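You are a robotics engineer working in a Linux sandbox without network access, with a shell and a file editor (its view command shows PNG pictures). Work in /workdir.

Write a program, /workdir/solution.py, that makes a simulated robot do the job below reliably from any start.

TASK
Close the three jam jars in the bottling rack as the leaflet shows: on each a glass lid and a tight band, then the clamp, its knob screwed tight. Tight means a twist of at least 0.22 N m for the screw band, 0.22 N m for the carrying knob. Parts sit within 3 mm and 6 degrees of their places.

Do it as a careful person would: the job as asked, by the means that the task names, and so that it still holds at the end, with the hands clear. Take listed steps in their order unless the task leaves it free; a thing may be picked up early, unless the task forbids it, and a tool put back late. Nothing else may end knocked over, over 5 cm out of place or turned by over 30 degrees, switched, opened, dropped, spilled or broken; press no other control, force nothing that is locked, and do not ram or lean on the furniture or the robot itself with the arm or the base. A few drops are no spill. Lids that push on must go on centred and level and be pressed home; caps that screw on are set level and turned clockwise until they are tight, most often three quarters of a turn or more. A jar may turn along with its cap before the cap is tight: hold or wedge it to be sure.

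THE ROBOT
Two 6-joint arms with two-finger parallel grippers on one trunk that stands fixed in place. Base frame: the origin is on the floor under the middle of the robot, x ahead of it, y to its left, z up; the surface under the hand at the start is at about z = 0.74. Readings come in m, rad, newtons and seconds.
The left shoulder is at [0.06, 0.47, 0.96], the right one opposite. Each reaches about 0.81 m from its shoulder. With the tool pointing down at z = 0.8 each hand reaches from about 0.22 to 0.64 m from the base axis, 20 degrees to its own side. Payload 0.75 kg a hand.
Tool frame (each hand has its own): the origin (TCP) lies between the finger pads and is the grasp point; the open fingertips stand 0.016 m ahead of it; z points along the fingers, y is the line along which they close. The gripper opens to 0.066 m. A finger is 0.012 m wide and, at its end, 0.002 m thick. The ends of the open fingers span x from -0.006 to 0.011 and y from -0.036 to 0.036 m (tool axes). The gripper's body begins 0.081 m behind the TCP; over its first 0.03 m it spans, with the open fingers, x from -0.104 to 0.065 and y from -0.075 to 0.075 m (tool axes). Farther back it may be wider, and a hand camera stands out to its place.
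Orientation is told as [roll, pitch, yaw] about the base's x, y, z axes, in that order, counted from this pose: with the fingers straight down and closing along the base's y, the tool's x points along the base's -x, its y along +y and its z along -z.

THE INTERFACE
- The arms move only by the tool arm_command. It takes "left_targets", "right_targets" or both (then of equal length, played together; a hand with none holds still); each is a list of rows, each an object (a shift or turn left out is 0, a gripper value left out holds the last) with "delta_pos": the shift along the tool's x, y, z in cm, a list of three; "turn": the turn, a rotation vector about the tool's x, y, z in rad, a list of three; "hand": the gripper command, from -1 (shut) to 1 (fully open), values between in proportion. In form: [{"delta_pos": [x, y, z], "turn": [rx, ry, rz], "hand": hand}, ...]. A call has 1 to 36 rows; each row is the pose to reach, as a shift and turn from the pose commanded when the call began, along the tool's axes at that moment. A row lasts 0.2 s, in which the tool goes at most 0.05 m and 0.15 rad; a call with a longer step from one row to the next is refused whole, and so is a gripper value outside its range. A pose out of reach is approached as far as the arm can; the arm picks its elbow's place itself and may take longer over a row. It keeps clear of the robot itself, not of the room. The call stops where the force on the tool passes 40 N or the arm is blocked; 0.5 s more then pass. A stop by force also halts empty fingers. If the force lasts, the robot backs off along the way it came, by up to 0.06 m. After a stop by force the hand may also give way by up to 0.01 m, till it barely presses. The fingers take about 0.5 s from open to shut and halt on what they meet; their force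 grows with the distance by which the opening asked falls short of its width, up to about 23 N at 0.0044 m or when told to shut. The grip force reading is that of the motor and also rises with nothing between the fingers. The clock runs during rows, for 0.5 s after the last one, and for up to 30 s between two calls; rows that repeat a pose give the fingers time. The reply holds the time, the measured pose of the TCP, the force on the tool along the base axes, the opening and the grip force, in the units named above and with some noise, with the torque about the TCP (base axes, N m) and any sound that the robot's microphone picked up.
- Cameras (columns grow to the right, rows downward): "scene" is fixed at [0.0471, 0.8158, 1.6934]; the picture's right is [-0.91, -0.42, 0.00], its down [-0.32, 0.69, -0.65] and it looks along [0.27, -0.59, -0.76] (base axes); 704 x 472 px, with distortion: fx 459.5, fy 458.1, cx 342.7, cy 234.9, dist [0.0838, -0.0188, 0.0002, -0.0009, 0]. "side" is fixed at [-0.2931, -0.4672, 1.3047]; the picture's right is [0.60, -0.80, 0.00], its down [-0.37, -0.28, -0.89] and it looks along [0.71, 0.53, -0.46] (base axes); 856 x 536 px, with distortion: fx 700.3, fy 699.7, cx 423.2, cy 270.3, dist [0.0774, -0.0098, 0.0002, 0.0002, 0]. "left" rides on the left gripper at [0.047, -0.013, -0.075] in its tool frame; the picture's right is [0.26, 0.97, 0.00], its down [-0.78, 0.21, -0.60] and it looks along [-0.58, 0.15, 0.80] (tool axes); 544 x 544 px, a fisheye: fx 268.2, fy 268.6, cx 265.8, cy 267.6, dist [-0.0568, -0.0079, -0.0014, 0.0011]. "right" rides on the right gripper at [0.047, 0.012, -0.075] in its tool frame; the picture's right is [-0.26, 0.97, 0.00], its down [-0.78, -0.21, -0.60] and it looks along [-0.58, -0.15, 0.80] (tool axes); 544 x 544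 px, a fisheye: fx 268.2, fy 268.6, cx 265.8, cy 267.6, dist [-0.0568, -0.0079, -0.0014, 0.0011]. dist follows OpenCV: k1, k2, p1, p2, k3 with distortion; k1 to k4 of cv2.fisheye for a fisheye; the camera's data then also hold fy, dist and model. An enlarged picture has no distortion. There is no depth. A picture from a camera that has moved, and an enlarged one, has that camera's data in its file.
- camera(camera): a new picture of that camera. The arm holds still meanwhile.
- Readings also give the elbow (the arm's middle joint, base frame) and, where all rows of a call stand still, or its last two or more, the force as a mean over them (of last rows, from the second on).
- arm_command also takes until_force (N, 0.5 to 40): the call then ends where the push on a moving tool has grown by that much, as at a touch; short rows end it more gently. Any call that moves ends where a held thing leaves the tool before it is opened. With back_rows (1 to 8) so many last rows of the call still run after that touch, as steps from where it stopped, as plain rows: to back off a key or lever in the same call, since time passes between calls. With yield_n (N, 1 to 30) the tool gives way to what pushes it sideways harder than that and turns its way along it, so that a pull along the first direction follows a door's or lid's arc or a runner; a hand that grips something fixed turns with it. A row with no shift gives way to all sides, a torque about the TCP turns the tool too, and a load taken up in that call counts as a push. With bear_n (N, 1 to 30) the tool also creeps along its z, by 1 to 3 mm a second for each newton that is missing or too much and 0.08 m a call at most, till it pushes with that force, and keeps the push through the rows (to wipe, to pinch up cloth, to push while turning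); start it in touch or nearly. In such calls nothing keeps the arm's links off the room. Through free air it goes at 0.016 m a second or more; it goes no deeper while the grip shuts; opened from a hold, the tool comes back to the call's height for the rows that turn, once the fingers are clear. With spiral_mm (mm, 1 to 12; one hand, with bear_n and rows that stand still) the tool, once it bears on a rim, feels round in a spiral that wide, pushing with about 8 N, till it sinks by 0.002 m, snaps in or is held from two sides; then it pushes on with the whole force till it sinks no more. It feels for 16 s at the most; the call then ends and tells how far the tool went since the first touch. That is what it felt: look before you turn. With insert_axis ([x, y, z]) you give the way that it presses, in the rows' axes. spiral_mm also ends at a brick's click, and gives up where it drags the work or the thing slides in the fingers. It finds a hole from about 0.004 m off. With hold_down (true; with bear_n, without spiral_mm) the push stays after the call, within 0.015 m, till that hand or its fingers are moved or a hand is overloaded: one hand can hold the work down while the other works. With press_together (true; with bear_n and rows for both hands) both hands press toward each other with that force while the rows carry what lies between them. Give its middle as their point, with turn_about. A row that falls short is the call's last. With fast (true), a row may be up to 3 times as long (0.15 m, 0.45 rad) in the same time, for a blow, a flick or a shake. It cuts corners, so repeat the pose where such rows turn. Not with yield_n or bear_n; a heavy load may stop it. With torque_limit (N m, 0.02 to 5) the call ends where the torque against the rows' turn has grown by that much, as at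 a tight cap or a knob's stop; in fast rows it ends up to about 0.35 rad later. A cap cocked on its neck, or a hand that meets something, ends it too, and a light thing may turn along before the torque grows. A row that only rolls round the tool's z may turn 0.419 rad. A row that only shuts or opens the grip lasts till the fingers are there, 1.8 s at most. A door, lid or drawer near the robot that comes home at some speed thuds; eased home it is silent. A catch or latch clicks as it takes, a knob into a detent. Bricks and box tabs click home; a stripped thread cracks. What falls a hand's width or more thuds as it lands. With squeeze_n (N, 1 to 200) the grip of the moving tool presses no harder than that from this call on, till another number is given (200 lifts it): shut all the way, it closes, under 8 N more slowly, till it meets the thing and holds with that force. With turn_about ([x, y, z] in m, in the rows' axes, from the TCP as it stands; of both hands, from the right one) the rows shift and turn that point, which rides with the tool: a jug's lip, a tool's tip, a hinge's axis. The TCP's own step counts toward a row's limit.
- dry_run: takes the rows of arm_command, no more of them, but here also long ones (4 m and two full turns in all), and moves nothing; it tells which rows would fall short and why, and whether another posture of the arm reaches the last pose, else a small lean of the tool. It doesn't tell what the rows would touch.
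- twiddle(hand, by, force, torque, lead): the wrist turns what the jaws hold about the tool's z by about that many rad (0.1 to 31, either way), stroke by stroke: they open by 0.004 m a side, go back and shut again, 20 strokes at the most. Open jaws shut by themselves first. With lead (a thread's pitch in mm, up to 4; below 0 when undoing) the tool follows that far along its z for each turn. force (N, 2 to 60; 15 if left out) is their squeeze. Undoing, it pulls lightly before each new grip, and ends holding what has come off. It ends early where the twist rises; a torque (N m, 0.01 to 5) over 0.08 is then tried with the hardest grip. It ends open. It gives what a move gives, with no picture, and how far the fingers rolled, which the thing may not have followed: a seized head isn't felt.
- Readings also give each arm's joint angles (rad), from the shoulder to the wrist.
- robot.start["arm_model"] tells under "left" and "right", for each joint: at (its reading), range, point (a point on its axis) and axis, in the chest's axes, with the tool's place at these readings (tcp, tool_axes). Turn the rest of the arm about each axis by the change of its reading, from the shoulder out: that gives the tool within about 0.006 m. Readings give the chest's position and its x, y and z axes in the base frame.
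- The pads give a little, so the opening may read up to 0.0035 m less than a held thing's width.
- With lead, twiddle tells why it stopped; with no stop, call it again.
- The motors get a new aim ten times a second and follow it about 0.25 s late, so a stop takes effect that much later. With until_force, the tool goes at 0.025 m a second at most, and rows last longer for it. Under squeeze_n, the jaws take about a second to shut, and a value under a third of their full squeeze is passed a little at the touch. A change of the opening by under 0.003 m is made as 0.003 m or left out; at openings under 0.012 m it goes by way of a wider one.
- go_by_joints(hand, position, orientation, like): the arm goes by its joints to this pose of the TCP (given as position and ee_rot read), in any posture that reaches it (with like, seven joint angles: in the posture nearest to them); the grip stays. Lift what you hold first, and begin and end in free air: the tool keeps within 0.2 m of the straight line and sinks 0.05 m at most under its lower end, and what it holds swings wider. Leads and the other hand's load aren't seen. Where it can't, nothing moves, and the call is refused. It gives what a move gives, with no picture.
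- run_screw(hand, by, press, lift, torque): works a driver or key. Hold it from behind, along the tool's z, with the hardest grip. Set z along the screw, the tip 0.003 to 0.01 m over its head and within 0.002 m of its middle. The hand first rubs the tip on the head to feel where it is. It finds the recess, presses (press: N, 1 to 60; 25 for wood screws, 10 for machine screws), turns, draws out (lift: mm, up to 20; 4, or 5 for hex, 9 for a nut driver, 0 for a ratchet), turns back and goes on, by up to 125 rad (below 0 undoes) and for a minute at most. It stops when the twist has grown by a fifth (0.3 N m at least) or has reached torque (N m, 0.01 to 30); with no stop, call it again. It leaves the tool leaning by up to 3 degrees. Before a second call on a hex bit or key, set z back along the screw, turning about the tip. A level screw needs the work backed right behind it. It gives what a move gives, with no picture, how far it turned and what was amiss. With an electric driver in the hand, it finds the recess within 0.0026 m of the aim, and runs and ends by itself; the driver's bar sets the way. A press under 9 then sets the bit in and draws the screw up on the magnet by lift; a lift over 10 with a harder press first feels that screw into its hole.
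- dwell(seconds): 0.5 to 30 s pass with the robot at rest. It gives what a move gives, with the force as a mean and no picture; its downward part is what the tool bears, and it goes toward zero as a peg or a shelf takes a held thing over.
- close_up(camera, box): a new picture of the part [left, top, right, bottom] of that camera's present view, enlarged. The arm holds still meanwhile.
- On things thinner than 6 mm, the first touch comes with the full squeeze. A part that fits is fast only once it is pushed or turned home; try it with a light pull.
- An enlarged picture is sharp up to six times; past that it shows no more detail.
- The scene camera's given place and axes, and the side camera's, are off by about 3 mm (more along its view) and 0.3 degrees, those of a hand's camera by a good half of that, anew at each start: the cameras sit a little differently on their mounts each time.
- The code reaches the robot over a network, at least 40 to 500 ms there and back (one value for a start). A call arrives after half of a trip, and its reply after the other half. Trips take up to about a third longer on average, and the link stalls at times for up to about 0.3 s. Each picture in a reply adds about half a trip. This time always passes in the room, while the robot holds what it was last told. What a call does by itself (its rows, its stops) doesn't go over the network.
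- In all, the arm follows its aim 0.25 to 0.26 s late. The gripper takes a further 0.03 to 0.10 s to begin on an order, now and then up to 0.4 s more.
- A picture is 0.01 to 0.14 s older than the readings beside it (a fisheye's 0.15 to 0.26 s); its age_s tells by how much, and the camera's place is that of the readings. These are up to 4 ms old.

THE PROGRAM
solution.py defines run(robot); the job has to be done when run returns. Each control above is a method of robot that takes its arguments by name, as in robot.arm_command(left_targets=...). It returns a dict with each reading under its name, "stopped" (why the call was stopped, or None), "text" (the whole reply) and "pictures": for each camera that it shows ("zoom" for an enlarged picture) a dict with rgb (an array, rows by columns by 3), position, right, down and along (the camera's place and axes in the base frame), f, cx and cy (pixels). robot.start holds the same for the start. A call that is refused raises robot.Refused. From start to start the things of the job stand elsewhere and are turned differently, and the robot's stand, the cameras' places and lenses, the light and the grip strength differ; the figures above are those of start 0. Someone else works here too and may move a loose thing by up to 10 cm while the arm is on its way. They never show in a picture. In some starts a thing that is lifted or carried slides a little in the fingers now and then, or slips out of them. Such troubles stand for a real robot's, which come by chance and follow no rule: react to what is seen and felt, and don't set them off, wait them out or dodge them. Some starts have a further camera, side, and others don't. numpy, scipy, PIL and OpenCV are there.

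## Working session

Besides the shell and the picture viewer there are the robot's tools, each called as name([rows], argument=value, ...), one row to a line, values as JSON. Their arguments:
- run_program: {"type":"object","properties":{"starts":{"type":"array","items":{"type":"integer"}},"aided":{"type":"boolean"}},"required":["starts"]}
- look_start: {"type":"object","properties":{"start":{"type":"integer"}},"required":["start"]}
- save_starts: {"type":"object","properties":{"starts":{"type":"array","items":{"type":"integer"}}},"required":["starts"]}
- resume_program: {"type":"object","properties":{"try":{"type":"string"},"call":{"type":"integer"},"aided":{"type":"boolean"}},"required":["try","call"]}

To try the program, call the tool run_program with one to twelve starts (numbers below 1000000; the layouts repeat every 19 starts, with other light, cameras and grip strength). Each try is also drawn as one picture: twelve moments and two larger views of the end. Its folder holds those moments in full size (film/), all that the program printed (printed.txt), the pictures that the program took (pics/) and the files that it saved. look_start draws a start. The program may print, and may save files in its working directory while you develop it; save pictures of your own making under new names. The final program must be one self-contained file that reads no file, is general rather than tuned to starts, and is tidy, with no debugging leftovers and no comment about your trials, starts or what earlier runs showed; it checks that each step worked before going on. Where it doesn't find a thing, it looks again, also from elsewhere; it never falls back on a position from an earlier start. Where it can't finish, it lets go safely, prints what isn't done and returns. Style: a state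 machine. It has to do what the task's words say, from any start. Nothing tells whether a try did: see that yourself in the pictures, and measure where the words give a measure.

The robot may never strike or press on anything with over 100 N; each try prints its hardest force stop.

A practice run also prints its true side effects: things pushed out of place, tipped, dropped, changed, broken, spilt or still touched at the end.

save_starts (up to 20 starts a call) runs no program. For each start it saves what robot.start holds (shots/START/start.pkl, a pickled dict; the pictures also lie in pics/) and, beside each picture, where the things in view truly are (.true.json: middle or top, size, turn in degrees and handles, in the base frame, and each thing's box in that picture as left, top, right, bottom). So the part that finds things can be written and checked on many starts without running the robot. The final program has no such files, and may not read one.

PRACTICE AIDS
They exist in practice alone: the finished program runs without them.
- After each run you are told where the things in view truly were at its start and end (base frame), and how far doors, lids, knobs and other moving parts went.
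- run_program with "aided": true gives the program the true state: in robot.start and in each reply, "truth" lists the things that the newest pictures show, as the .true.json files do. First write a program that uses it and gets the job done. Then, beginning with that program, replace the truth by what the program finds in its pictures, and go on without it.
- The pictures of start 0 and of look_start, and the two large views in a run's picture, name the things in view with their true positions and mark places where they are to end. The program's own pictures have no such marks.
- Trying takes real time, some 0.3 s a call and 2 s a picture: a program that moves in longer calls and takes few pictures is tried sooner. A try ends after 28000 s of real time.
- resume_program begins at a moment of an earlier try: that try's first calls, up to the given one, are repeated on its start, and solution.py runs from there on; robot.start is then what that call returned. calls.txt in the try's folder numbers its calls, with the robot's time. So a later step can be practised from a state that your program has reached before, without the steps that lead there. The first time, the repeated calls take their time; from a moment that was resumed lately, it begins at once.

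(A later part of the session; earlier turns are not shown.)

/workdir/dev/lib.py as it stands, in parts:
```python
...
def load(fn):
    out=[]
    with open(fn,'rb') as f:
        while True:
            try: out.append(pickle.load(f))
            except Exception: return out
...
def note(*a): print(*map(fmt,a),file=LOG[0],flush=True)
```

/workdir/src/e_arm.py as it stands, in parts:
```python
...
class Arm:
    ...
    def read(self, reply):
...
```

```bash
cd /workdir; cat src/j_job.py
```

```text
# ---------------------------------------------------------------- the job

class Seat:
    """Where a part belongs, in the rack's frame: over a centre, at one height when set down and another when tight."""

    def __init__(self, shape, centre, height, tight_height=None):
        self.shape = shape
        self.T = pose(p=np.r_[centre, height] * MM)
        self.tight_height = tight_height and tight_height * MM
        self.part, self.turned, self.tight = None, 0, False

    @property
    def done(self):
        return self.part is not None and (self.tight or self.tight_height is None)

    def shares_axis(self, other):
        return np.allclose(self.T[:2, 3], other.T[:2, 3])


class State(enum.Enum):
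    LOCATE = enum.auto()
    SURVEY = enum.auto()
    CHOOSE = enum.auto()
    SEARCH = enum.auto()
    PICK = enum.auto()
    PLACE = enum.auto()
    INSPECT = enum.auto()
    TIGHTEN = enum.auto()
    REVIEW = enum.auto()
    RECOVER = enum.auto()
    FINISH = enum.auto()
    END = enum.auto()


class Job:
    """The state machine: each state is the method of that name, which returns the next state."""
    MOST_SETBACKS = 25

    def __init__(self, robot):
        self.robot = robot
        self.calibration = Calibration()
        self.hands = [Hand(robot, side, self.calibration) for side in ('right', 'left')]
        self.hand = self.hands[0]
        self.lookouts = {}
        self.loose, self.seats = [], []
        self.seat = self.part = self.transfer = self.last_seen = None
        self.setbacks = 0

    def run(self):
        state = State.LOCATE
        while state is not State.END:
            note(state.name, 't=%.0f' % self.robot.clock, '#%d' % self.robot.n)  # dev
            self.robot.checkpoint(self, state)  # dev
            try:
                state = getattr(self, state.name.lower())()
            except (Setback, self.robot.Refused) as trouble:
                print(f'{state.name.lower()}: {trouble}')
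                note('!!! SETBACK', trouble)  # dev
                self.setbacks += 1
                state = State.END if state is State.FINISH else \
                    State.RECOVER if self.setbacks <= self.MOST_SETBACKS else State.FINISH

    # What is known

    @property
    def board(self):
        return self.calibration.marks[BOARD]

    @property
    def rack(self):
        return self.calibration.marks[RACK]

    def mounted(self, seats=None):
        return [seat.part.moved(self.rack.T) for seat in (self.seats if seats is None else seats) if seat.part]

    def neighbours(self):
        """All things but the part in work and those on the axis of its seat."""
        apart = [seat for seat in self.seats if not (self.seat and seat.shares_axis(self.seat))]
        return [self.rack] + self.mounted(apart) + [thing for thing in self.loose if thing is not self.part]

    def terrain(self):
        return Terrain([self.board] + self.neighbours())

    @property
    def safe_height(self):
        return TABLE_Z + BOARD.height + RACK.height + (0.05 if self.seats and self.seats[-1].part else 0.025)

    # Looking

    def use(self, hand):
        for other in self.hands:
            if other is not hand:
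                other.park(self.safe_height)
        self.hand = hand

    def look(self):
        return self.hand.look([seat.part for seat in self.seats if seat.done], self.loose)

    def look_around(self, hand, centre, radius, count):
        """Takes pictures of a region, each from a new place, and yields them one by one."""
        self.use(hand)
        interest = self.lookouts[hand].interest(centre, radius)
        for _ in range(count):
            hand.travel(self.lookouts[hand].next_pose(interest), self.safe_height, FULL_OPENING)
            yield self.look()

    def measure(self, views, thing, shift, turn, spin, R=None):
        """The thing where the views show it, near where it was thought to be, or None."""
        cover = [other for other in self.neighbours() if np.linalg.norm(other.middle - thing.middle) > 0.01]
        basis = np.vstack([freedom(shift, np.multiply(turn, [1, 1, R is not None]), thing.T[:3, :3] if R is None else R),
                           freedom(0, [0, 0, spin * bool(thing.shape.period)], thing.T[:3, :3])])
        fit = search(views, [thing], basis, thing.middle, cover)
        note('  measure n%d q%.2f x%.1f' % (fit.count, fit.quality, fit.x @ fit.x), fit.x @ basis, thing.moved(fit.move))  # dev
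        self.robot.note('measure', shape=thing.shape.name, T=fit.move @ thing.T, n=self.robot.n)  # dev
        return thing.moved(fit.move) if fit.merit > thing.shape.enough else None

    def check_hold(self):
        """Makes sure that the part is still in the fingers, and sees how it sits there."""
        hand, held = self.hand, self.hand.held
        if hand.arm.opening < self.transfer.grip.width - 12 * MM:
            hand.held = None
            raise Setback(f'the {held.shape.name} has slipped out of the fingers')
        view = self.look()
        tool = hand.tool
        seen = (self.measure([view], held.moved(tool), np.array([2, 1, 2]) * MM, np.array([2, 4, 2]) * DEG, DEG, tool[:3, :3])
                or self.measure([view], held.moved(tool), np.array([5, 1, 5]) * MM, np.array([5, 14, 5]) * DEG, 12 * DEG, tool[:3, :3]))
        if seen:
            hand.held = seen.moved(inv(tool))
        return view

    # The states

    def locate(self):
        """Finds the board and the rack in the fixed cameras, with the arms out of the way."""
        for hand in self.hands:
            hand.park(self.safe_height)
        cameras = [name for name in ('scene', 'side') if name in self.robot.start['pictures']]
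        fresh = (self.robot.camera(camera=name)['pictures'][name] for name in cameras)
        for picture in itertools.chain(fresh, (self.robot.start['pictures'][name] for name in cameras)):
            found = find_rack([View(picture)])
            if found:
                self.calibration.marks = dict(zip((BOARD, RACK), found))
                note(*found)  # dev
                sockets = sorted(SOCKETS, key=lambda centre: -self.rack.T[0, :2] @ centre)
                self.seats = [Seat(shape, centre, *heights) for shape, *heights in ((JAR, 10), (LID, 78.3), (BAND, 80, 74.8))
                              for centre in sockets] + [Seat(CLAMP, (0, 0), 95.5), Seat(KNOB, (0, 0), 119, 111.5)]
                self.lookouts = {hand: Lookout(hand, self.board) for hand in self.hands}
                return State.SURVEY
        raise Setback('the rack is not in sight')

    def survey(self):
        """Lets each hand take its bearings on the rack, and finds the loose parts."""
        views = []
        for hand in self.hands:
            side = self.board.T[:3, 3] + [0, np.sign(hand.chain.shoulder[1]) * 0.24, 0]
            views += [*self.look_around(hand, self.rack.middle, 0.15, 3)][1:]
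            views += self.look_around(hand, side, 0.27, 5)
        note(self.board, self.rack)  # dev
        for shape in (JAR, BAND, CLAMP, KNOB, LID):
            self.loose += find_parts(shape, self.missing(shape), views, self.board, self.neighbours())
        return State.CHOOSE

    def missing(self, shape):
        return (sum(seat.shape is shape and not seat.part for seat in self.seats)
                - sum(thing.shape is shape for thing in self.loose))

    def choose(self):
        """Takes up the next step of the leaflet, and picks the part and the grasp for it."""
        self.seat = seat = next((seat for seat in self.seats if not seat.done), None)
        if seat is None:
            return State.REVIEW
        if seat.part:
            return State.TIGHTEN
        parts = [thing for thing in self.loose if thing.shape is seat.shape]
        if not parts:
            return State.SEARCH
        best = np.inf, None, parts[0]
        for changes, self.part in itertools.product(range(3), parts):
            if best[0] > changes * (CHANGE_COST + 0.4):
                terrain = self.terrain()
                source = Place(seat.shape, self.part.T, terrain)
                goal = Place(seat.shape, self.rack.T @ seat.T, terrain, seat.shape.turns, is_seat=True)
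                options = [(*route, self.part) for route in routes(self.hands, source, goal, self.board, changes)]
                best = min([best, *options], key=lambda option: option[0])
        cost, self.transfer, self.part = best
        if not self.transfer:
            self.forget_part()
            raise Setback(f'no hand can get at the {seat.shape.name}')
        note(' route', self.part, cost, self.transfer.text, self.transfer.target.T[:3, 3])  # dev
        return State.PICK

    def forget_part(self):
        self.last_seen = self.part.middle
        self.loose.remove(self.part)

    def search(self):
        """Looks for a missing part, first about where it was last seen, then all over the table."""
        shape, views = self.seat.shape, []
        self.part = None
        regions = [] if self.last_seen is None else [(self.last_seen, 0.13, 3)]
        regions += [(self.board.T[:3, 3] + [0, y, 0], 0.27, 5) for y in (0.2, -0.2)]
        for centre, radius, count in regions:
            hand = min(self.hands, key=lambda hand: np.linalg.norm(hand.chain.shoulder - centre))
            views += self.look_around(hand, centre, radius, count)
            found = find_parts(shape, self.missing(shape), views, self.board, [self.rack] + self.mounted() + self.loose)
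            if found:
                self.loose += found
                return State.CHOOSE
        raise Setback(f'no {shape.name} is to be seen')

    def pick(self):
        """Goes over the part, looks again, grasps it and lifts it."""
        hand, grip, grasp, shape = self.transfer.hand, self.transfer.grip, self.transfer.grasp, self.part.shape
        tips = UP * FINGER_TIP
        self.use(hand)
        top = max(apply(T, solid.corners)[:, 2].max() for T, solid in self.part.pieces())
        clear = max(top - apply(self.part.T @ grasp, tips)[2], 0) + 3 * MM
        hand.travel(raised(self.part.T @ grasp, clear + 22 * MM), self.safe_height, grip.opening)
        seen = self.measure([self.look()], self.part, 2.5 * MM, (4 if tilt(self.part.T) > 3 * DEG else 1.5) * DEG, 4 * DEG)
        self.forget_part()
        if not seen:
            raise Setback(f'the {shape.name} is not where it was')
        tool = seen.T @ grasp
        across = tool[:3, 1]
        way_in = unit(UP - across * across[2])
        hand.move(shifted(tool, way_in * (clear + 10 * MM)), 5 * MM, learn=0.6)
        hand.move(shifted(tool, way_in * clear), 5 * MM, learn=0.6)
        hand.settle(shifted(tool, way_in * clear), tips, 2 * MM)
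        hand.move(tool, 5 * MM, learn=0)
        miss = apply(hand.tool, tips) - apply(tool, tips)
        note('  down', miss, hand.arm.force * MM)  # dev
        if np.linalg.norm(miss) > 6 * MM:
            raise Setback(f'the fingers do not get down to the {shape.name}')
        hand.settle(tool, tips, 1.2 * MM)
        hand.grip(0)
        note('  shut', hand.arm.opening / MM, apply(hand.tool, tips) - apply(tool, tips), seen)  # dev
        if not -11 * MM < hand.arm.opening - grip.width < 2 * MM:
            raise Setback(f'the fingers have missed the {shape.name}')
        hand.held = seen.moved(inv(hand.tool))
        hand.held.T[1, 3] -= apply(hand.held.T, UP * grip.height)[1]
        hand.move(raised(hand.tool, 30 * MM), 10 * MM, learn=0)
        self.check_hold()
        return State.PLACE

    def place(self):
        """Carries the part over its place, lines it up by sight, lowers it and lets go."""
        hand, target, shape = self.hand, self.transfer.target, self.hand.held.shape
        cost, T = target.best_turn(hand, self.transfer.grip.opening)
        if cost == np.inf:
            target, T = self.nearest_station()
        note('  place cost', cost)  # dev
        entry = shape.entry if target.is_seat else 3 * MM
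        on_rack = inv(self.rack.T) @ T

        def tool(height):
            return shifted(self.rack.T @ on_rack, UP * height) @ inv(hand.held.T)

        hand.travel(raised(tool(entry), 24 * MM), self.safe_height)
        self.last_seen = T[:3, 3]
        self.check_hold()
        hand.move(tool(entry + 14 * MM), 5 * MM, learn=0.6)
        hand.move(tool(entry + 5 * MM), 5 * MM, learn=0.6)
        for _ in range(3):
            hand.settle(tool(entry + 5 * MM), hand.held.T[:3, 3])
            view = self.check_hold()
            off = (hand.tool @ hand.held.T - self.rack.T @ on_rack)[:3, 3]
            note('  hover', off)  # dev
            if np.linalg.norm(off[:2]) < (1.0 if target.is_seat else 5) * MM:
                break
        hand.move(tool(0), 4 * MM, learn=0)
        self.check_hold()
        self.part = hand.held.moved(hand.tool)
        note('  down', (self.part.T - self.rack.T @ on_rack)[:3, 3], hand.arm.force * MM)  # dev
        self.release()
        if target.is_seat:
            return State.INSPECT
        self.loose.append(Thing(shape, shifted(target.falls_to.T if target.falls_to else T, [*(self.part.T - T)[:2, 3], 0])))
        return State.CHOOSE

    def nearest_station(self):
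        """The way station at which the hand can most easily lay down what it holds, and the pose there."""
        terrain = self.terrain()
        stations = sum(way_stations(self.hand.held.shape, self.board, terrain), [])
        options = [(*station.best_turn(self.hand, self.transfer.grip.opening), station) for station in stations]
        cost, T, station = min(options, key=lambda option: option[0])
        return station, T

    def release(self):
        hand = self.hand
        hand.grip(hand.arm.opening + 6 * MM)
        hand.held = None
        hand.grip(min(hand.arm.opening + 8 * MM, FULL_OPENING))
        hand.move(shifted(hand.tool, UP * 20 * MM), 7 * MM, learn=0)
        hand.move(raised(hand.tool, 25 * MM), 12 * MM, learn=0)

    def inspect(self):
        """Sees whether the part that was just let go sits on its seat."""
        seat = self.seat
        expected = Thing(seat.shape, self.rack.T @ seat.T @ pose(rot_z(heading((inv(self.rack.T) @ self.part.T)[:, 0]))))
        seen = self.measure([self.look()], expected, 2 * MM, 3 * DEG, 5 * DEG)
        if not seen:
            raise Setback(f'the {seat.shape.name} is not on its seat')
        off = (seen.T - expected.T)[:3, 3]
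        note('  seated', off, tilt(seen.T) / DEG)  # dev
        if np.linalg.norm(off) > 4 * MM or tilt(seen.T) > 7 * DEG:
            self.loose.append(seen)
            raise Setback(f'the {seat.shape.name} sits badly')
        seat.part = expected.moved(inv(self.rack.T))
        return State.CHOOSE

    def tighten(self):
        """Turns a band or the knob clockwise, stroke by stroke, till it resists."""
        seat, shape = self.seat, self.seat.shape
        stroke = Stroke(self.hands, seat.part.moved(self.rack.T), self.terrain())
        if not stroke.worth:
            raise Setback(f'no hand can turn the {shape.name}')
        hand = stroke.hand
        self.use(hand)
        note(' stroke', hand.side, stroke.lean / DEG, *((np.array([stroke.start, stroke.end]) - heading(hand.chain.shoulder - apply(self.rack.T, seat.T[:3, 3]))) / DEG))  # dev
        contact = apply(inv(stroke.tool(np.zeros(3), 0)), UP * stroke.grip.height)

        def tool(spin, sunk=0):
            return stroke.tool(apply(self.rack.T, seat.part.T[:3, 3]) - UP * sunk, spin)

        def sweep(start, end, step, pitch, **options):
            spins = np.linspace(start, end, int(abs(end - start) / step) + 2)[1:]
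            return hand.arm.follow([hand.chain.joints(hand.reading_for(tool(spin, (start - spin) / (2 * np.pi) * pitch)))
                                    for spin in spins], **options)

        def sight():
            seen = self.measure([self.look()], seat.part.moved(self.rack.T), np.array([1, 1, 1.5]) * MM, 2 * DEG, 14 * DEG)
            if seen:
                seat.part.T[:3, 3] += 0.5 * (apply(inv(self.rack.T), seen.T[:3, 3]) - seat.part.T[:3, 3])

        hand.travel(raised(tool(stroke.end), 28 * MM), 0 if not hand.parked and np.linalg.norm(hand.arm.q - hand.chain.joints(tool(stroke.end))) < 0.3 else self.safe_height, stroke.opening)
        sight()
        hand.move(shifted(tool(stroke.end), UP * 16 * MM), 5 * MM, learn=0.6)
        hand.settle(shifted(tool(stroke.end), UP * 16 * MM), contact, 1.5 * MM)
        hand.move(tool(stroke.end), 5 * MM, learn=0)
        sight()
        spin, moments = stroke.end, []
        free_run = 0.8 * 2 * np.pi * (seat.T[2, 3] - seat.tight_height) / shape.pitch
        for count in range(80):
            sweep(spin, stroke.start, 7 * DEG, 0, learn=0.3)
            if count % 4 == 0:
                sight()
            hand.settle(tool(stroke.start), contact, 2 * MM)
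            hand.grip(0)
            spin, resisted = stroke.start, 0
            while spin > stroke.end - 6 * DEG * resisted + 1e-6 and resisted < 3:
                step = 4 * DEG if resisted else min(max(free_run * (shape is BAND) - seat.turned, 15 * DEG), spin - stroke.end)
                sweep(spin, spin - step, 5 * DEG, shape.pitch, learn=0, torque_limit=0.15)
                spin -= step
                seat.turned += step
                seat.part.T = raised(seat.part.T, -shape.pitch * step / (2 * np.pi)) @ pose(rot_z(-step))
                moments.append(hand.arm.moment[2])
                resisted = resisted + 1 if moments[-1] - np.median(moments) > 0.2 else 0
                note('  turn %d: %.0f w%.1f Mz %.2f lag %.1f' % (count, seat.turned / DEG, hand.arm.opening / MM, moments[-1], wrap(heading(hand.tool[:, 0]) - spin) / DEG), hand.arm.force * MM, apply(hand.tool, contact) - apply(tool(spin), contact), seat.part.moved(self.rack.T), *self.mounted(self.seats[-2:-1]))  # dev
            hand.grip(stroke.opening)
            if resisted == 3:
                seat.tight = True
                hand.move(shifted(hand.tool, UP * 25 * MM), 7 * MM, learn=0)
                sight()
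                return State.CHOOSE
        raise Setback(f'the {shape.name} does not get tight')

    def review(self):
        return State.FINISH

    def recover(self):
        """After a setback: frees the hand, and goes on from what is known."""
        if not self.seats:
            return State.LOCATE
        if self.hand.held:
            return State.PLACE
        self.release()
        return State.CHOOSE

    def finish(self):
        """Takes the hands away and tells what is not done."""
        undone = [seat.shape.name for seat in self.seats if not seat.done] if self.seats else ['everything']
        print('not done: ' + ', '.join(undone) if undone else 'the jars are closed and clamped')
        for hand in self.hands:
            hand.park(self.safe_height)
        return State.END


def run(robot):
    Job(robot).run()
```

```bash
cd /workdir; cat dev/lib.py dev/harness.py dev/data.py dev/plans.py dev/joints.py solution.py mont.py; ls runs
```

```text
import glob,pickle,time,sys
for _f in sorted(glob.glob('/workdir/src/*.py')): exec(compile(open(_f).read(),_f,'exec'))
from plot import panel,grid
np.set_printoptions(precision=3,suppress=True,linewidth=170)
def load(fn):
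    out=[]
    with open(fn,'rb') as f:
        while True:
            try: out.append(pickle.load(f))
            except Exception: return out
def rpy(a): return Rotation.from_euler('xyz',a).as_matrix()@TOOL_DOWN
NAMES={'plum jam jar':(JAR,30),'glass lid':(LID,0),'screw band':(BAND,0),'three-armed clamp':(CLAMP,90),'carrying knob':(KNOB,0),'bottling rack':(RACK,90),'preserving board':(BOARD,0)}
def true_things(tr):
    out=[]
    for t in tr:
        if t['name'] in NAMES:
            s,y=NAMES[t['name']];T=pose(rot_z((t['yaw']+y)*DEG),np.array(t['centre'])-[0,0,s.height/2])
            if s is CLAMP: T=T@pose(p=[-0.0155,0,0])
            th=Thing(s,T);th.tilt=t['tilt'];out.append(th)
    return out
def draw(view,things,others=(),S=2,crop=None,size=None):
    tr=Trace(view,things,others,3)
    im=np.clip(view.rgb[...,::-1],0,255).astype(np.uint8);o=np.zeros(2)
    if crop is not None:
        c,h=crop;o=np.array(c)-h;S=size/(2*h);dim=(size,size)
    else: dim=(int(im.shape[1]*S),int(im.shape[0]*S))
    im=cv2.warpAffine(im,np.array([[S,0,-o[0]*S],[0,S,-o[1]*S]],float),dim,flags=cv2.INTER_CUBIC)
    if len(tr.points):
        for u,s in zip(tr.pixels,tr.support()):
            cv2.circle(im,tuple(np.round((u-o)*S*16).astype(int)),16,(0,255,0) if s>0.3 else (255,0,255),-1,cv2.LINE_AA,4)
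    return im

TRUTH=[];OFFSET=np.zeros(3);LOG=[sys.stdout]
def fmt(a):
    if isinstance(a,Thing):
        o='%s%s t%.0f'%(a.shape.name,fmt(a.middle),tilt(a.T)/DEG);c=[t for t in TRUTH if t.shape is a.shape]
        if c:
            t=min(c,key=lambda t:np.linalg.norm(t.middle-a.middle));o+=' <err%s t%d'%(fmt(a.middle-t.middle-OFFSET),t.tilt)
            if a.shape in(JAR,CLAMP,RACK,BOARD) and t.tilt<20: o+=' y%.1f'%(wrap(heading(a.T[:,0])-heading(t.T[:,0]),a.shape.period or np.pi)/DEG)
            o+='>'
        return o
    if isinstance(a,np.ndarray): return '('+' '.join(('%.1f' if abs(x)<.02 else '%.0f')%(x*1e3) for x in a)+')'
    if isinstance(a,(float,np.floating)): return '%.2f'%a
    return str(a)
def note(*a): print(*map(fmt,a),file=LOG[0],flush=True)
"""dev wrapper: logs every call, keeps truth for the notes, real-time limit, checkpoints."""
import os
os.environ['OMP_NUM_THREADS']=os.environ['OPENBLAS_NUM_THREADS']='1'
import sys,traceback; sys.path.insert(0,'/workdir/dev')
import lib
from lib import *
cv2.setNumThreads(1)
class Rec:
    def __init__(s,robot,limit,log=True):
        s.r=robot; s.start=s.last=robot.start; s.Refused=robot.Refused; s.f=open('log.pkl' if log else os.devnull,'wb'); pickle.dump(('start',{},robot.start),s.f); s.n=0; s.t0=time.time(); s.limit=limit; s.clock=0; s.hook=None; s.seen(robot.start)
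    def seen(s,r):
        s.clock=r.get('clock',s.clock)
        if 'truth' in r: TRUTH[:]=true_things(r['truth'])
    def note(s,name,**k): pickle.dump((name,k,None),s.f); s.f.flush()
    def checkpoint(s,job,state):
        k=[t for t in TRUTH if t.shape is RACK]
        if k and state.name=='CHOOSE' and not OFFSET.any(): OFFSET[:]=job.rack.middle-k[0].middle
        if s.hook: s.hook(job,state)
    def __getattr__(s,n):
        def call(**k):
            s.n+=1
            if time.time()-s.t0>s.limit or os.path.exists('/workdir/STOP'): raise SystemExit('time limit')
            try: r=getattr(s.r,n)(**k)
            except s.Refused as e:
                pickle.dump(('refused',k,str(e)),s.f); raise
            pickle.dump((n,k,r),s.f); s.f.flush(); s.last=r; s.seen(r)
            extra=[l for l in r['text'].split('\n') if l and ('reach' in l or not l.startswith(('left','right','chest','clock','stops so')))]
            if n not in('camera','close_up') and extra: note(' ## %d'%s.n,n,' | '.join(extra)[:160])
            return r
        return call
def main(robot,limit=2400,hook=None):
    LOG[0]=open('notes.txt','w');r=Rec(robot,limit);r.hook=hook
    try: lib.run(r)
    except BaseException as e: note('CRASH',traceback.format_exc());print('CRASH',repr(e))
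    note('END real %.0f s, clock %.0f'%(time.time()-r.t0,r.clock))
import sys; sys.path.insert(0,'/workdir/dev')
from lib import *
def views_of(run):
    L=load(f'/workdir/runs/{run}/log.pkl');start=L[0][2];out=[];last=None;scenes=[]
    for n,k,r in L:
        if n=='camera':
            last=r
            if k['camera']=='scene': scenes.append(View(r['pictures']['scene']))
        if n=='view':
            v=View(last['pictures'][k['side']]);v.rawT=v.T;v.T=k['T'];v.tag=k['tag'];v.tool=k['tool'];v.side=k['side'];v.truth=last.get('truth');v.reply=last;v.held=k['held']
            v.riders=[(inv(v.T)@k['tool']@T,s) for T,s in hand_solids(k['w'])];out.append(v)
    return start,out,scenes
def bgr(v): return np.clip(v.rgb[...,::-1],0,255).astype(np.uint8)
"""offline: plan every transfer of the logged surveys"""
from data import *
class R:
    n=0;Refused=KeyError
    def note(s,*a,**k): pass
for n in map(int,sys.argv[1:]):
    s,V,S=views_of(f'010_start{n}');th=true_things(s['truth']);TRUTH[:]=th;r=R();r.start=s;j=Job(r)
    j.calibration.marks={t.shape:t for t in th if t.shape in(BOARD,RACK)}
    sockets = sorted(SOCKETS, key=lambda centre: -j.rack.T[0, :2] @ centre)
    j.seats = [Seat(shape, centre, *heights) for shape, *heights in ((JAR, 10), (LID, 78.3), (BAND, 80, 74.8)) for centre in sockets] + [Seat(CLAMP, (0, 0), 95.5), Seat(KNOB, (0, 0), 119, 111.5)]
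    t0=time.time();LOG[0]=open(f'tmp/cand{n}.txt','w')
    for shape in (JAR, BAND, CLAMP, KNOB, LID): j.loose += find_parts(shape, j.missing(shape), V[:12], j.board, j.neighbours())
    print('=====',n,n%19,'%.0f s'%(time.time()-t0),len(j.loose),[fmt(t) for t in j.loose if min(np.linalg.norm(t.middle-x.middle) for x in th)>0.003])
    for seat in j.seats:
        t0=time.time()
        try: st=j.choose()
        except Setback as e: st=e
        o=st
        if st is State.PICK: o='%s cost %.1f %s %s'%(fmt(j.part).split('<')[0],j.transfer.cost,j.transfer.text,'' if j.transfer.target.is_seat else 'VIA '+fmt(j.transfer.target.T[:3,3])+' t%.0f'%(tilt(j.transfer.target.T)/DEG));j.loose.remove(j.part)
        seat.part=Thing(seat.shape,seat.T.copy());seat.tight=True
        if seat.tight_height:
            k=Stroke(j.hands,seat.part.moved(j.rack.T),j.terrain());h=heading(k.hand.chain.shoulder-apply(j.rack.T,seat.T[:3,3]));o=str(o)+'  stroke %s lean %.0f %.0f..%.0f'%(k.hand.side,k.lean/DEG,(k.start-h)/DEG,(k.end-h)/DEG)
        print(o,'%.0fs'%(time.time()-t0))
t0=time.time();l=Lookout(j.hands[0],j.board);print(len(l.poses),time.time()-t0)
from data import *
r,side,a,b=sys.argv[1:5]
L=load(f'/workdir/runs/{r}/log.pkl');ch=Chain(L[0][2],side);i=0;pq=pc=np.zeros(6)
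for n,k,rep in L[1:]:
    if rep: last=(n,k,rep);i+=1
    if n=='cmd' and k['h']==side:
        rep=last[2];T=pose(rpy(rep[side+'_ee_rot']),rep[side+'_position']);q=ch.joints(T);qc=ch.joints(k['T'])
        if int(a)<=i<=int(b): print(i,'%.1f'%rep['clock'],len(last[1][side+'_targets']),'dcmd',((qc-pc)*1e3).round().astype(int),'dq',((q-pq)*1e3).round().astype(int),'lag',((q-qc)*1e3).round().astype(int),np.round(rep[side+'_contact_force']))
        pq,pc=q,qc
import sys; sys.path.insert(0,'/workdir/dev')
import harness
def run(robot): harness.main(robot,2400)
import sys
from PIL import Image
def mont(files,out,cols=2,w=None):
    ims=[Image.open(f).convert('RGB') for f in files]
    if w: ims=[i.resize((w,int(i.height*w/i.width)),Image.LANCZOS) for i in ims]
    W=max(i.width for i in ims);H=max(i.height for i in ims)
    rows=(len(ims)+cols-1)//cols
    o=Image.new('RGB',(W*cols,H*rows))
    for k,i in enumerate(ims): o.paste(i,((k%cols)*W,(k//cols)*H))
    o.save(out)
if __name__=='__main__':
    mont(sys.argv[4:],sys.argv[1],int(sys.argv[2]),int(sys.argv[3]) or None)
002_start0
004_start8
005_start17
006_start17
007_start17
008_start17
008_start36
008_start55
009_start27
009_start46
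009_start65
009_start8
010_start100
010_start101
010_start102
010_start103
010_start104
010_start107
010_start110
010_start111
010_start113
010_start122
010_start95
010_start97
011_start197
011_start198
011_start207
```

View /workdir/start0/pics/000_scene.png

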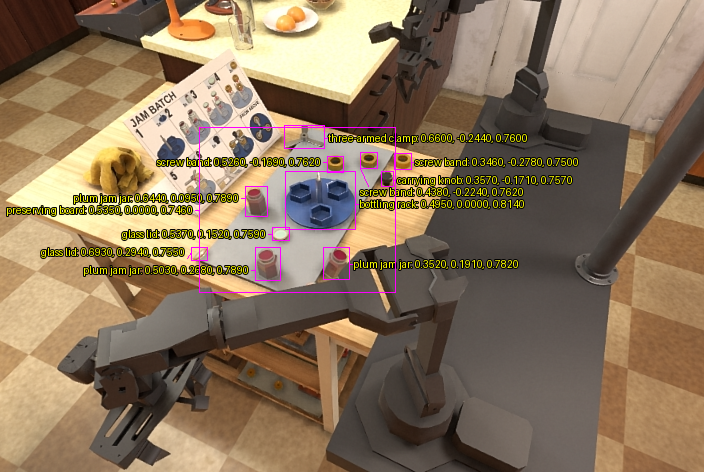

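```bash
cd /workdir; ls runs/011_start198 runs/011_start198/film; sed -n 1,140p runs/011_start198/notes.txt | cut -c1-200
```

```text
runs/011_start198:
calls.txt
film
film.png
log.pkl
notes.txt
pics
printed.txt
solution.py

runs/011_start198/film:
00_0s.png
01_41s.png
02_113s.png
03_205s.png
04_291s.png
05_400s.png
06_618s.png
07_848s.png
08_1052s.png
09_1236s.png
10_1527s.png
11_1762s.png
LOCATE t=0 #0
rack 0.47 board 0.50
board(532 7.6 746) t0 rack(492 4.5 814) t0
SURVEY t=6 #5
 look #8 (-0.6 2.5 -0.1 -0.6 -5.4 -7.1)  rack n358 q0.50 x1 board n124 q0.62 x2
 look #10 (-0.6 0.5 0.1 2.2 1.0 -1.1)  rack n369 q0.47 x0 board n140 q0.64 x1
 look #12 (0.0 1.1 1.0 3.7 0.5 4.8)  rack n342 q0.46 x3 board n161 q0.71 x0
 look #14 (0.6 1.7 -0.7 1.5 -3.5 -0.7)  rack n222 q0.47 x2 board n118 q0.64 x1
 look #17 (-0.8 0.3 0.4 1.0 1.4 0.3)  rack n372 q0.43 x1 board n175 q0.62 x1
 look #20 (0.2 0.8 0.5 1.0 -0.3 0.8)  rack n361 q0.49 x1 board n175 q0.64 x0
 look #22 (0.5 -0.6 -0.1 -0.7 -0.4 -0.4)  rack n212 q0.40 x1 board n85 q0.73 x2
 look #24 (-0.3 -0.1 0.3 0.3 -0.5 0.9)  rack n378 q0.46 x1 board n154 q0.62 x0
 look #29 (-4.4 11.0 -3.2 -1.9 60 41)  rack n377 q0.49 x2 board n125 q0.69 x2
 look #31 (-0.8 1.4 -2.5 0.4 0.7 -2.7)  rack n312 q0.46 x2 board n136 q0.59 x1
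 look #33 (2.6 1.3 0.5 0.3 0.5 -1.0)  rack n347 q0.47 x3 board n135 q0.65 x1
 look #35 (0.1 -0.4 0.4 2.4 0.7 1.4)  rack n146 q0.41 x0 board n101 q0.59 x1
 look #37 (-0.0 -0.4 -0.7 -1.2 1.2 0.8)  rack n376 q0.45 x1 board n119 q0.60 x1
 look #39 (-0.1 0.9 0.5 0.5 -0.9 0.7)  rack n339 q0.44 x1 board n136 q0.62 x1
 look #41 (-0.2 -0.2 -0.5 -0.6 1.5 -0.1)  rack n0 q0.00 x0 board n65 q0.46 x0
 look #43 (0.1 0.0 0.0 0.7 -0.1 1.2)  rack n368 q0.46 x1 board n135 q0.61 x0
board(532 4.5 746) t0 <err(-3.3 4.5 0.0) t0 y0.4> rack(492 4.2 814) t0 <err(-3.1 4.2 0.0) t0 y0.5>
  cand jar (642 314 786) 0.65 0.30 jar(629 301 789) t0 <err(-3.9 5.2 -0.4) t0 y0.9>
  cand jar (334 144 774) 0.51 0.38 jar(338 148 777) t0 <err(-3.9 3.1 0.1) t0 y-0.2>
  cand jar (680 154 786) 0.38 0.30 jar(663 146 789) t0 <err(-2.2 4.5 -0.1) t0 y4.1>
  cand jar (652 340 775) 0.28 0.06 jar(653 341 783) t50 <err(19.5 45 -5.9) t0 y2.9>
  cand jar (596 -370 774) 0.25 0.13 jar(596 -357 764) t89 <err(-69 -498 -25) t0 y18.2>
  cand jar (700 176 778) 0.22 0.15 jar(703 174 783) t52 <err(38 33 -6.4) t0 y-28.8>
  cand jar (626 -366 774) 0.21 0.14 jar(624 -356 765) t93 <err(-41 -497 -24) t0 y21.7>
  cand jar (656 -372 774) 0.18 0.10 jar(656 -357 765) t91 <err(-8.7 -498 -24) t0 y21.2>
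  cand jar (720 -372 774) 0.17 0.08 jar(724 -370 765) t89 <err(59 -511 -24) t0 y13.5>
  cand jar (690 -370 774) 0.16 0.10 jar(694 -355 764) t91 <err(29 -496 -25) t0 y20.3>
  cand jar (672 318 786) 0.16 0.07 jar(674 314 776) t92 <err(41 18.3 -12.6) t0 y-23.6>
  cand band (404 -216 770) 0.74 0.60 band(403 -216 762) t0 <err(-1.8 4.0 -0.2) t0>
  cand band (432 -304 770) 0.68 0.61 band(432 -303 762) t0 <err(-1.4 3.8 -0.3) t0>
  cand band (332 -106 758) 0.51 0.60 band(329 -109 749) t0 <err(-2.1 3.0 -0.7) t0>
  cand clamp (648 -220 768) 0.73 0.46 clamp(648 -220 760) t0 <err(-0.7 5.9 0.0) t0 y0.1>
  cand knob (478 -158 778) 0.63 0.75 knob(476 -158 769) t0 <err(-1.1 4.5 0.4) t0>
  cand lid (448 140 761) 0.82 0.41 lid(449 142 758) t0 <err(-3.2 3.7 -0.6) t0>
  cand lid (442 256 761) 0.80 0.39 lid(442 257 758) t0 <err(-4.1 3.8 -0.8) t0>
  cand lid (350 310 749) 0.74 0.30 lid(346 311 747) t0 <err(-4.2 2.3 -0.1) t0>
CHOOSE t=113 #43
 route jar(338 148 777) t0 <err(-3.9 3.1 0.1) t0 y-0.2> 0.73 left h63 lean30 (554 4.7 762)
PICK t=113 #43
 look #45 (-0.6 0.7 -0.1 1.3 2.9 -1.1)  rack n80 q0.45 x1 board n42 q0.62 x0
  measure n200 q0.41 x0.2 (-0.6 0.6 0.5 0.9 -3.0 14.1) jar(337 149 778) t0 <err(-4.6 3.7 0.7) t0 y0.6>
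  settle (-0.1 -0.4 -1.0) #47
  down (-0.8 0.1 -1.4) (0.9 0.6 5.5)
  settle (0.4 0.0 0.4) #51
  shut 42.20 (0.4 0.4 0.3) jar(337 149 778) t0 <err(-4.6 3.7 0.7) t0 y0.6>
 look #54 (-0.5 -0.1 0.1 -1.3 2.0 0.3)  rack n78 q0.44 x0 board n19 q0.52 x1
  measure n185 q0.46 x0.3 (-0.5 0.1 0.2 -0.0 0.5 2.7) jar(337 147 805) t0 <err(-4.9 4.1 0.8) t0 y0.8>
PLACE t=158 #54
  place cost 0.51
 look #57 (0.1 -0.3 0.6 0.7 -2.7 -0.0)  rack n151 q0.45 x1 board n36 q0.62 x1
  measure n189 q0.46 x2.3 (1.1 -0.4 -1.2 -3.5 -10.1 -47) jar(554 8.8 839) t0 <err(-3.2 4.8 0.3) t0 y0.4>
  settle (-0.7 -0.5 -1.9) #64
 look #65 (-0.0 0.0 -0.1 0.2 0.2 -0.1)  rack n152 q0.49 x0 board n33 q0.58 x0
  measure n156 q0.44 x0.0 (0.1 -0.0 -0.1 -1.2 -0.5 -7.1) jar(554 4.3 824) t0 <err(-3.1 4.3 -0.1) t0 y0.8>
  hover (-0.2 -0.5 25)
 look #67 (-0.2 -0.0 0.1 0.0 0.4 -0.0)  rack n154 q0.47 x1 board n19 q0.52 x0
  measure n73 q0.41 x0.1 (-0.3 -0.1 0.1 -5.6 11.3 1.2) jar(554 4.3 799) t1 <err(-2.9 4.3 -0.1) t0 y0.2>
  down (-0.3 -0.5 -0.1) (-4.4 5.7 5.5)
INSPECT t=184 #71
 look #72 (-0.0 0.1 -0.5 -0.2 0.3 0.6)  rack n187 q0.42 x1 board n52 q0.64 x0
  measure n133 q0.38 x0.3 (0.3 -0.3 0.7 0.2 -17.8 4.9) jar(554 4.2 800) t1 <err(-2.6 4.2 0.7) t0 y0.5>
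  seated (1.0 -0.3 0.8) 1.02
CHOOSE t=184 #72
 route jar(629 301 789) t0 <err(-3.9 5.2 -0.4) t0 y0.9> 0.58 left h63 lean30 (461 -50 762)
PICK t=184 #72
 look #75 (0.4 0.0 0.4 -3.1 0.1 3.1)  rack n0 q0.00 x0 board n57 q0.40 x1
  measure n201 q0.43 x0.2 (-1.1 0.1 0.4 -4.8 -1.0 2.7) jar(628 301 789) t0 <err(-4.9 5.3 -0.0) t0 y1.0>
  settle (-1.1 -0.1 -1.4) #77
  down (-0.8 -1.2 0.8) (4.2 -0.4 5.6)
  settle (0.1 -0.6 -0.6) #83
  shut 42.20 (-0.2 -0.2 -1.1) jar(628 301 789) t0 <err(-4.9 5.3 -0.0) t0 y1.0>
 look #86 (-0.0 -0.0 -0.0 0.1 -0.0 -0.1)  rack n0 q0.00 x0 board n28 q0.28 x0
  measure n184 q0.50 x0.2 (-0.0 0.4 0.1 -0.5 7.0 -10.0) jar(628 303 815) t0 <err(-5.1 5.7 -0.0) t0 y0.6>
PLACE t=209 #86
  place cost 0.39
 look #89 (0.2 0.0 0.4 0.3 -1.5 -0.3)  rack n212 q0.53 x1 board n35 q0.67 x0
  measure n185 q0.45 x0.0 (-0.2 0.1 -0.1 -0.8 -5.2 2.1) jar(459 -49 841) t0 <err(-3.2 4.4 -0.0) t1 y0.3>
  settle (-0.2 -0.4 0.2) #93
 look #94 (-0.1 -0.1 0.2 -0.7 -0.1 0.8)  rack n218 q0.50 x1 board n31 q0.62 x0
  measure n185 q0.45 x0.0 (0.0 -0.0 -0.0 4.2 0.8 0.3) jar(462 -50 826) t0 <err(-3.2 3.6 1.3) t1 y0.4>
  hover (0.2 -0.5 27)
 look #96 (0.1 -0.1 -0.2 -0.1 0.0 -0.0)  rack n215 q0.47 x0 board n33 q0.53 x0
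  measure n137 q0.36 x0.7 (-0.2 -0.0 0.1 -4.8 53 2.9) jar(461 -50 800) t3 <err(-3.5 3.5 0.4) t0 y0.3>
  down (-3.1 -0.7 1.5) (-1.4 3.3 2.6)
INSPECT t=235 #100
 look #101 (-0.0 0.2 -0.9 0.1 0.6 0.8)  rack n357 q0.43 x3 board n54 q0.66 x0
  measure n146 q0.34 x0.6 (-0.8 -0.6 1.0 -4.6 -6.7 -25) jar(461 -50 800) t0 <err(-2.3 3.6 1.0) t0 y-1.2>
  seated (-0.5 -0.8 1.0) 0.47
CHOOSE t=235 #101
 route jar(663 146 789) t0 <err(-2.2 4.5 -0.1) t0 y4.1> 0.49 left h63 lean30 (461 58 762)
PICK t=235 #101
 look #103 (-0.1 0.0 0.2 0.9 0.2 -1.1)  rack n19 q0.44 x0 board n48 q0.68 x0
  measure n205 q0.33 x0.9 (-1.3 1.1 -0.3 -4.0 -6.1 -44) jar(662 147 789) t0 <err(-3.4 5.6 -0.3) t0 y1.5>
  settle (-1.4 0.5 -1.2) #109
  down (-1.2 0.5 -0.8) (-8.6 3.8 3.7)
  settle (-1.0 -0.8 -1.2) #115
  shut 42.20 (-0.6 -0.4 -0.7) jar(662 147 789) t0 <err(-3.4 6.6 -0.3) t1 y1.5>
 look #118 (0.3 0.1 -0.4 0.3 -0.7 0.4)  rack n45 q0.35 x1 board n33 q0.64 x0
  measure n187 q0.41 x0.4 (-0.9 0.4 0.4 -6.5 12.2 -7.6) jar(659 148 811) t1 <err(-3.3 5.6 -0.1) t1 y1.0>
PLACE t=260 #118
  place cost 0.23
 look #120 (-0.1 0.0 0.8 -1.0 -1.3 -0.5)  rack n334 q0.44 x1 board n58 q0.56 x0
  measure n188 q0.44 x0.0 (-0.1 -0.1 -0.1 1.3 0.5 -5.8) jar(460 58 844) t1 <err(-3.9 4.1 0.3) t1 y1.2>
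  settle (-0.0 0.0 -0.3) #123
 look #124 (-0.0 -0.0 0.1 0.9 -0.2 0.3)  rack n340 q0.40 x1 board n47 q0.56 x0
  measure n187 q0.46 x0.0 (0.0 -0.1 -0.1 -0.0 1.7 -4.5) jar(461 57 825) t0 <err(-3.4 3.3 0.2) t1 y0.1>
  hover (0.1 -0.3 26)
 look #126 (0.0 -0.2 -0.1 0.0 0.4 -0.0)  rack n303 q0.36 x1 board n46 q0.62 x0
  measure n115 q0.42 x0.1 (-0.1 0.3 0.1 3.8 -0.0 8.8) jar(461 59 799) t0 <err(-3.2 3.5 0.5) t0 y1.0>
  down (0.2 1.1 0.5) (2.1 -1.5 5.2)
INSPECT t=281 #130
 look #131 (0.1 0.0 -0.2 -0.4 -0.0 0.6)  rack n560 q0.38 x0 board n81 q0.57 x0
  measure n133 q0.47 x0.3 (0.3 0.8 0.7 -1.4 0.7 -7.9) jar(461 58 800) t0 <err(-3.0 4.4 0.7) t0 y0.5>
  seated (0.3 0.8 0.7) 0.09
CHOOSE t=281 #131
 route lid(442 257 758) t0 <err(-4.1 3.8 -0.8) t0> 0.71 left h7 lean36 (554 4.5 830)
PICK t=281 #131
 look #134 (0.3 0.3 0.2 1.3 -0.4 0.9)  rack n0 q0.00 x0 board n33 q0.63 x1
  measure n138 q0.51 x0.1 (-0.6 0.2 0.1 -0.0 -3.5 0.0) lid(441 257 758) t0 <err(-4.8 4.1 -0.7) t0>
  settle (-0.4 -0.8 0.5) #136
  down (-0.1 0.7 0.1) (-9.9 10.8 5.6)
  settle (-0.1 0.7 0.1) #137
  shut 41.10 (1.6 -0.4 -0.0) lid(441 257 758) t0 <err(-6.8 5.1 -0.7) t1>
 look #140 (-0.0 -0.0 -0.0 -0.1 0.0 -0.1)  rack n0 q0.00 x0 board n23 q0.60 x3
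  measure n113 q0.54 x0.2 (0.0 0.2 0.8 -4.7 -7.7 0.3) lid(442 254 791) t2 <err(-5.2 5.0 -0.1) t2>
PLACE t=306 #140
  place cost 0.40
 look #142 (-0.1 -0.4 -0.2 -0.8 -0.2 0.2)  rack n279 q0.41 x1 board n85 q0.68 x1
  measure n113 q0.50 x0.0 (-0.1 -0.1 -0.0 -6.2 -0.8 0.1) lid(552 5.8 865) t0 <err(-1.9 4.8 -0.5) t0>
  settle (-0.8 -0.3 -1.6) #149
 look #150 (-0.0 -0.1 -0.2 -0.3 0.4 0.5)  rack n236 q0.40 x2 board n79 q0.64 x0
  measure n90 q0.40 x0.0 (-0.2 -0.0 0.1 -1.3 2.0 -0.1) lid(553 4.1 848) t0 <err(-2.5 4.1 -0.4) t0>
  hover (-0.6 -0.5 10.3)
 look #152 (0.2 0.1 0.7 -0.0 0.1 -0.1)  rack n213 q0.38 x4 board n74 q0.61 x2
  measure n50 q0.47 x0.0 (-0.1 -0.0 0.1 -1.7 -1.8 0.0) lid(554 5.1 841) t0 <err(-2.7 4.1 0.1) t0>
  down (0.2 0.5 3.8) (0.6 -0.1 4.0)
```

```bash
cd /workdir; python3 - <<'E'
import pickle
s=pickle.load(open('shots/0/start.pkl','rb'))
import numpy as np
np.set_printoptions(precision=3,suppress=True)
for side in('left','right'):
    m=s['arm_model'][side]
    print(side,{k:np.array(v) for k,v in m.items()})
E
cat > build.py <<'E'
"""concatenates src/*.py into one file, without the lines that end in '# dev'"""
import glob,sys
text=''.join(open(f).read() for f in sorted(glob.glob('/workdir/src/*.py')))
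text=''.join(l for l in text.splitlines(True) if not l.rstrip().endswith('# dev'))
out=sys.argv[1] if len(sys.argv)>1 else '/workdir/solution.py'
open(out,'w').write(text);compile(text,out,'exec')
assert 'note(' not in text
print(out,text.count('\n'),'lines; longest',max(map(len,text.splitlines())))
E
python3 build.py tmp/built.py
```

```text
left {'at': array([-0.708,  0.04 ,  0.   ,  1.532, -0.   ,  1.605, -0.707]), 'range': array([[-3.054,  3.054],
       [-1.815,  1.222],
       [ 0.   ,  0.   ],
       [ 0.035,  3.107],
       [-3.054,  3.054],
       [-1.833,  2.199],
       [-3.054,  3.054]]), 'point': array([[ 0.06 ,  0.47 , -0.048],
       [ 0.06 ,  0.47 ,  0.   ],
       [ 0.06 ,  0.47 ,  0.   ],
       [ 0.114,  0.517,  0.297],
       [ 0.266,  0.647,  0.297],
       [ 0.342,  0.712,  0.297],
       [ 0.34 ,  0.709,  0.192]]), 'axis': array([[ 0.   ,  0.   , -1.   ],
       [-0.65 ,  0.76 ,  0.   ],
       [ 0.   ,  0.   ,  0.   ],
       [-0.65 ,  0.76 ,  0.   ],
       [-0.76 , -0.65 ,  0.001],
       [-0.65 ,  0.76 ,  0.   ],
       [ 0.027,  0.023,  0.999]]), 'slides': array([False, False, False, False, False, False, False]), 'tcp': array([0.337, 0.707, 0.097]), 'tool_axes': array([[-1.   , -0.001,  0.026],
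       [-0.002,  1.   , -0.023],
       [-0.026, -0.023, -0.999]])}
right {'at': array([ 0.882,  0.164,  0.   ,  1.293, -0.001,  1.697,  0.879]), 'range': array([[-3.054,  3.054],
       [-1.815,  1.222],
       [ 0.   ,  0.   ],
       [ 0.035,  3.107],
       [-3.054,  3.054],
       [-1.833,  2.199],
       [-3.054,  3.054]]), 'point': array([[ 0.06 , -0.47 , -0.048],
       [ 0.06 , -0.47 ,  0.   ],
       [ 0.06 , -0.47 ,  0.   ],
       [ 0.129, -0.387,  0.286],
       [ 0.255, -0.233,  0.309],
       [ 0.318, -0.157,  0.32 ],
       [ 0.317, -0.158,  0.215]]), 'axis': array([[ 0.   ,  0.   ,  1.   ],
       [-0.772,  0.636,  0.   ],
       [ 0.   ,  0.   ,  0.   ],
       [-0.772,  0.636,  0.   ],
       [ 0.632,  0.767,  0.113],
       [-0.772,  0.636, -0.001],
       [-0.008, -0.01 , -1.   ]]), 'slides': array([False, False, False, False, False, False, False]), 'tcp': array([ 0.317, -0.159,  0.12 ]), 'tool_axes': array([[-1.   , -0.001,  0.007],
       [-0.002,  1.   , -0.01 ],
       [-0.007, -0.01 , -1.   ]])}
tmp/built.py 1586 lines; longest 189
```

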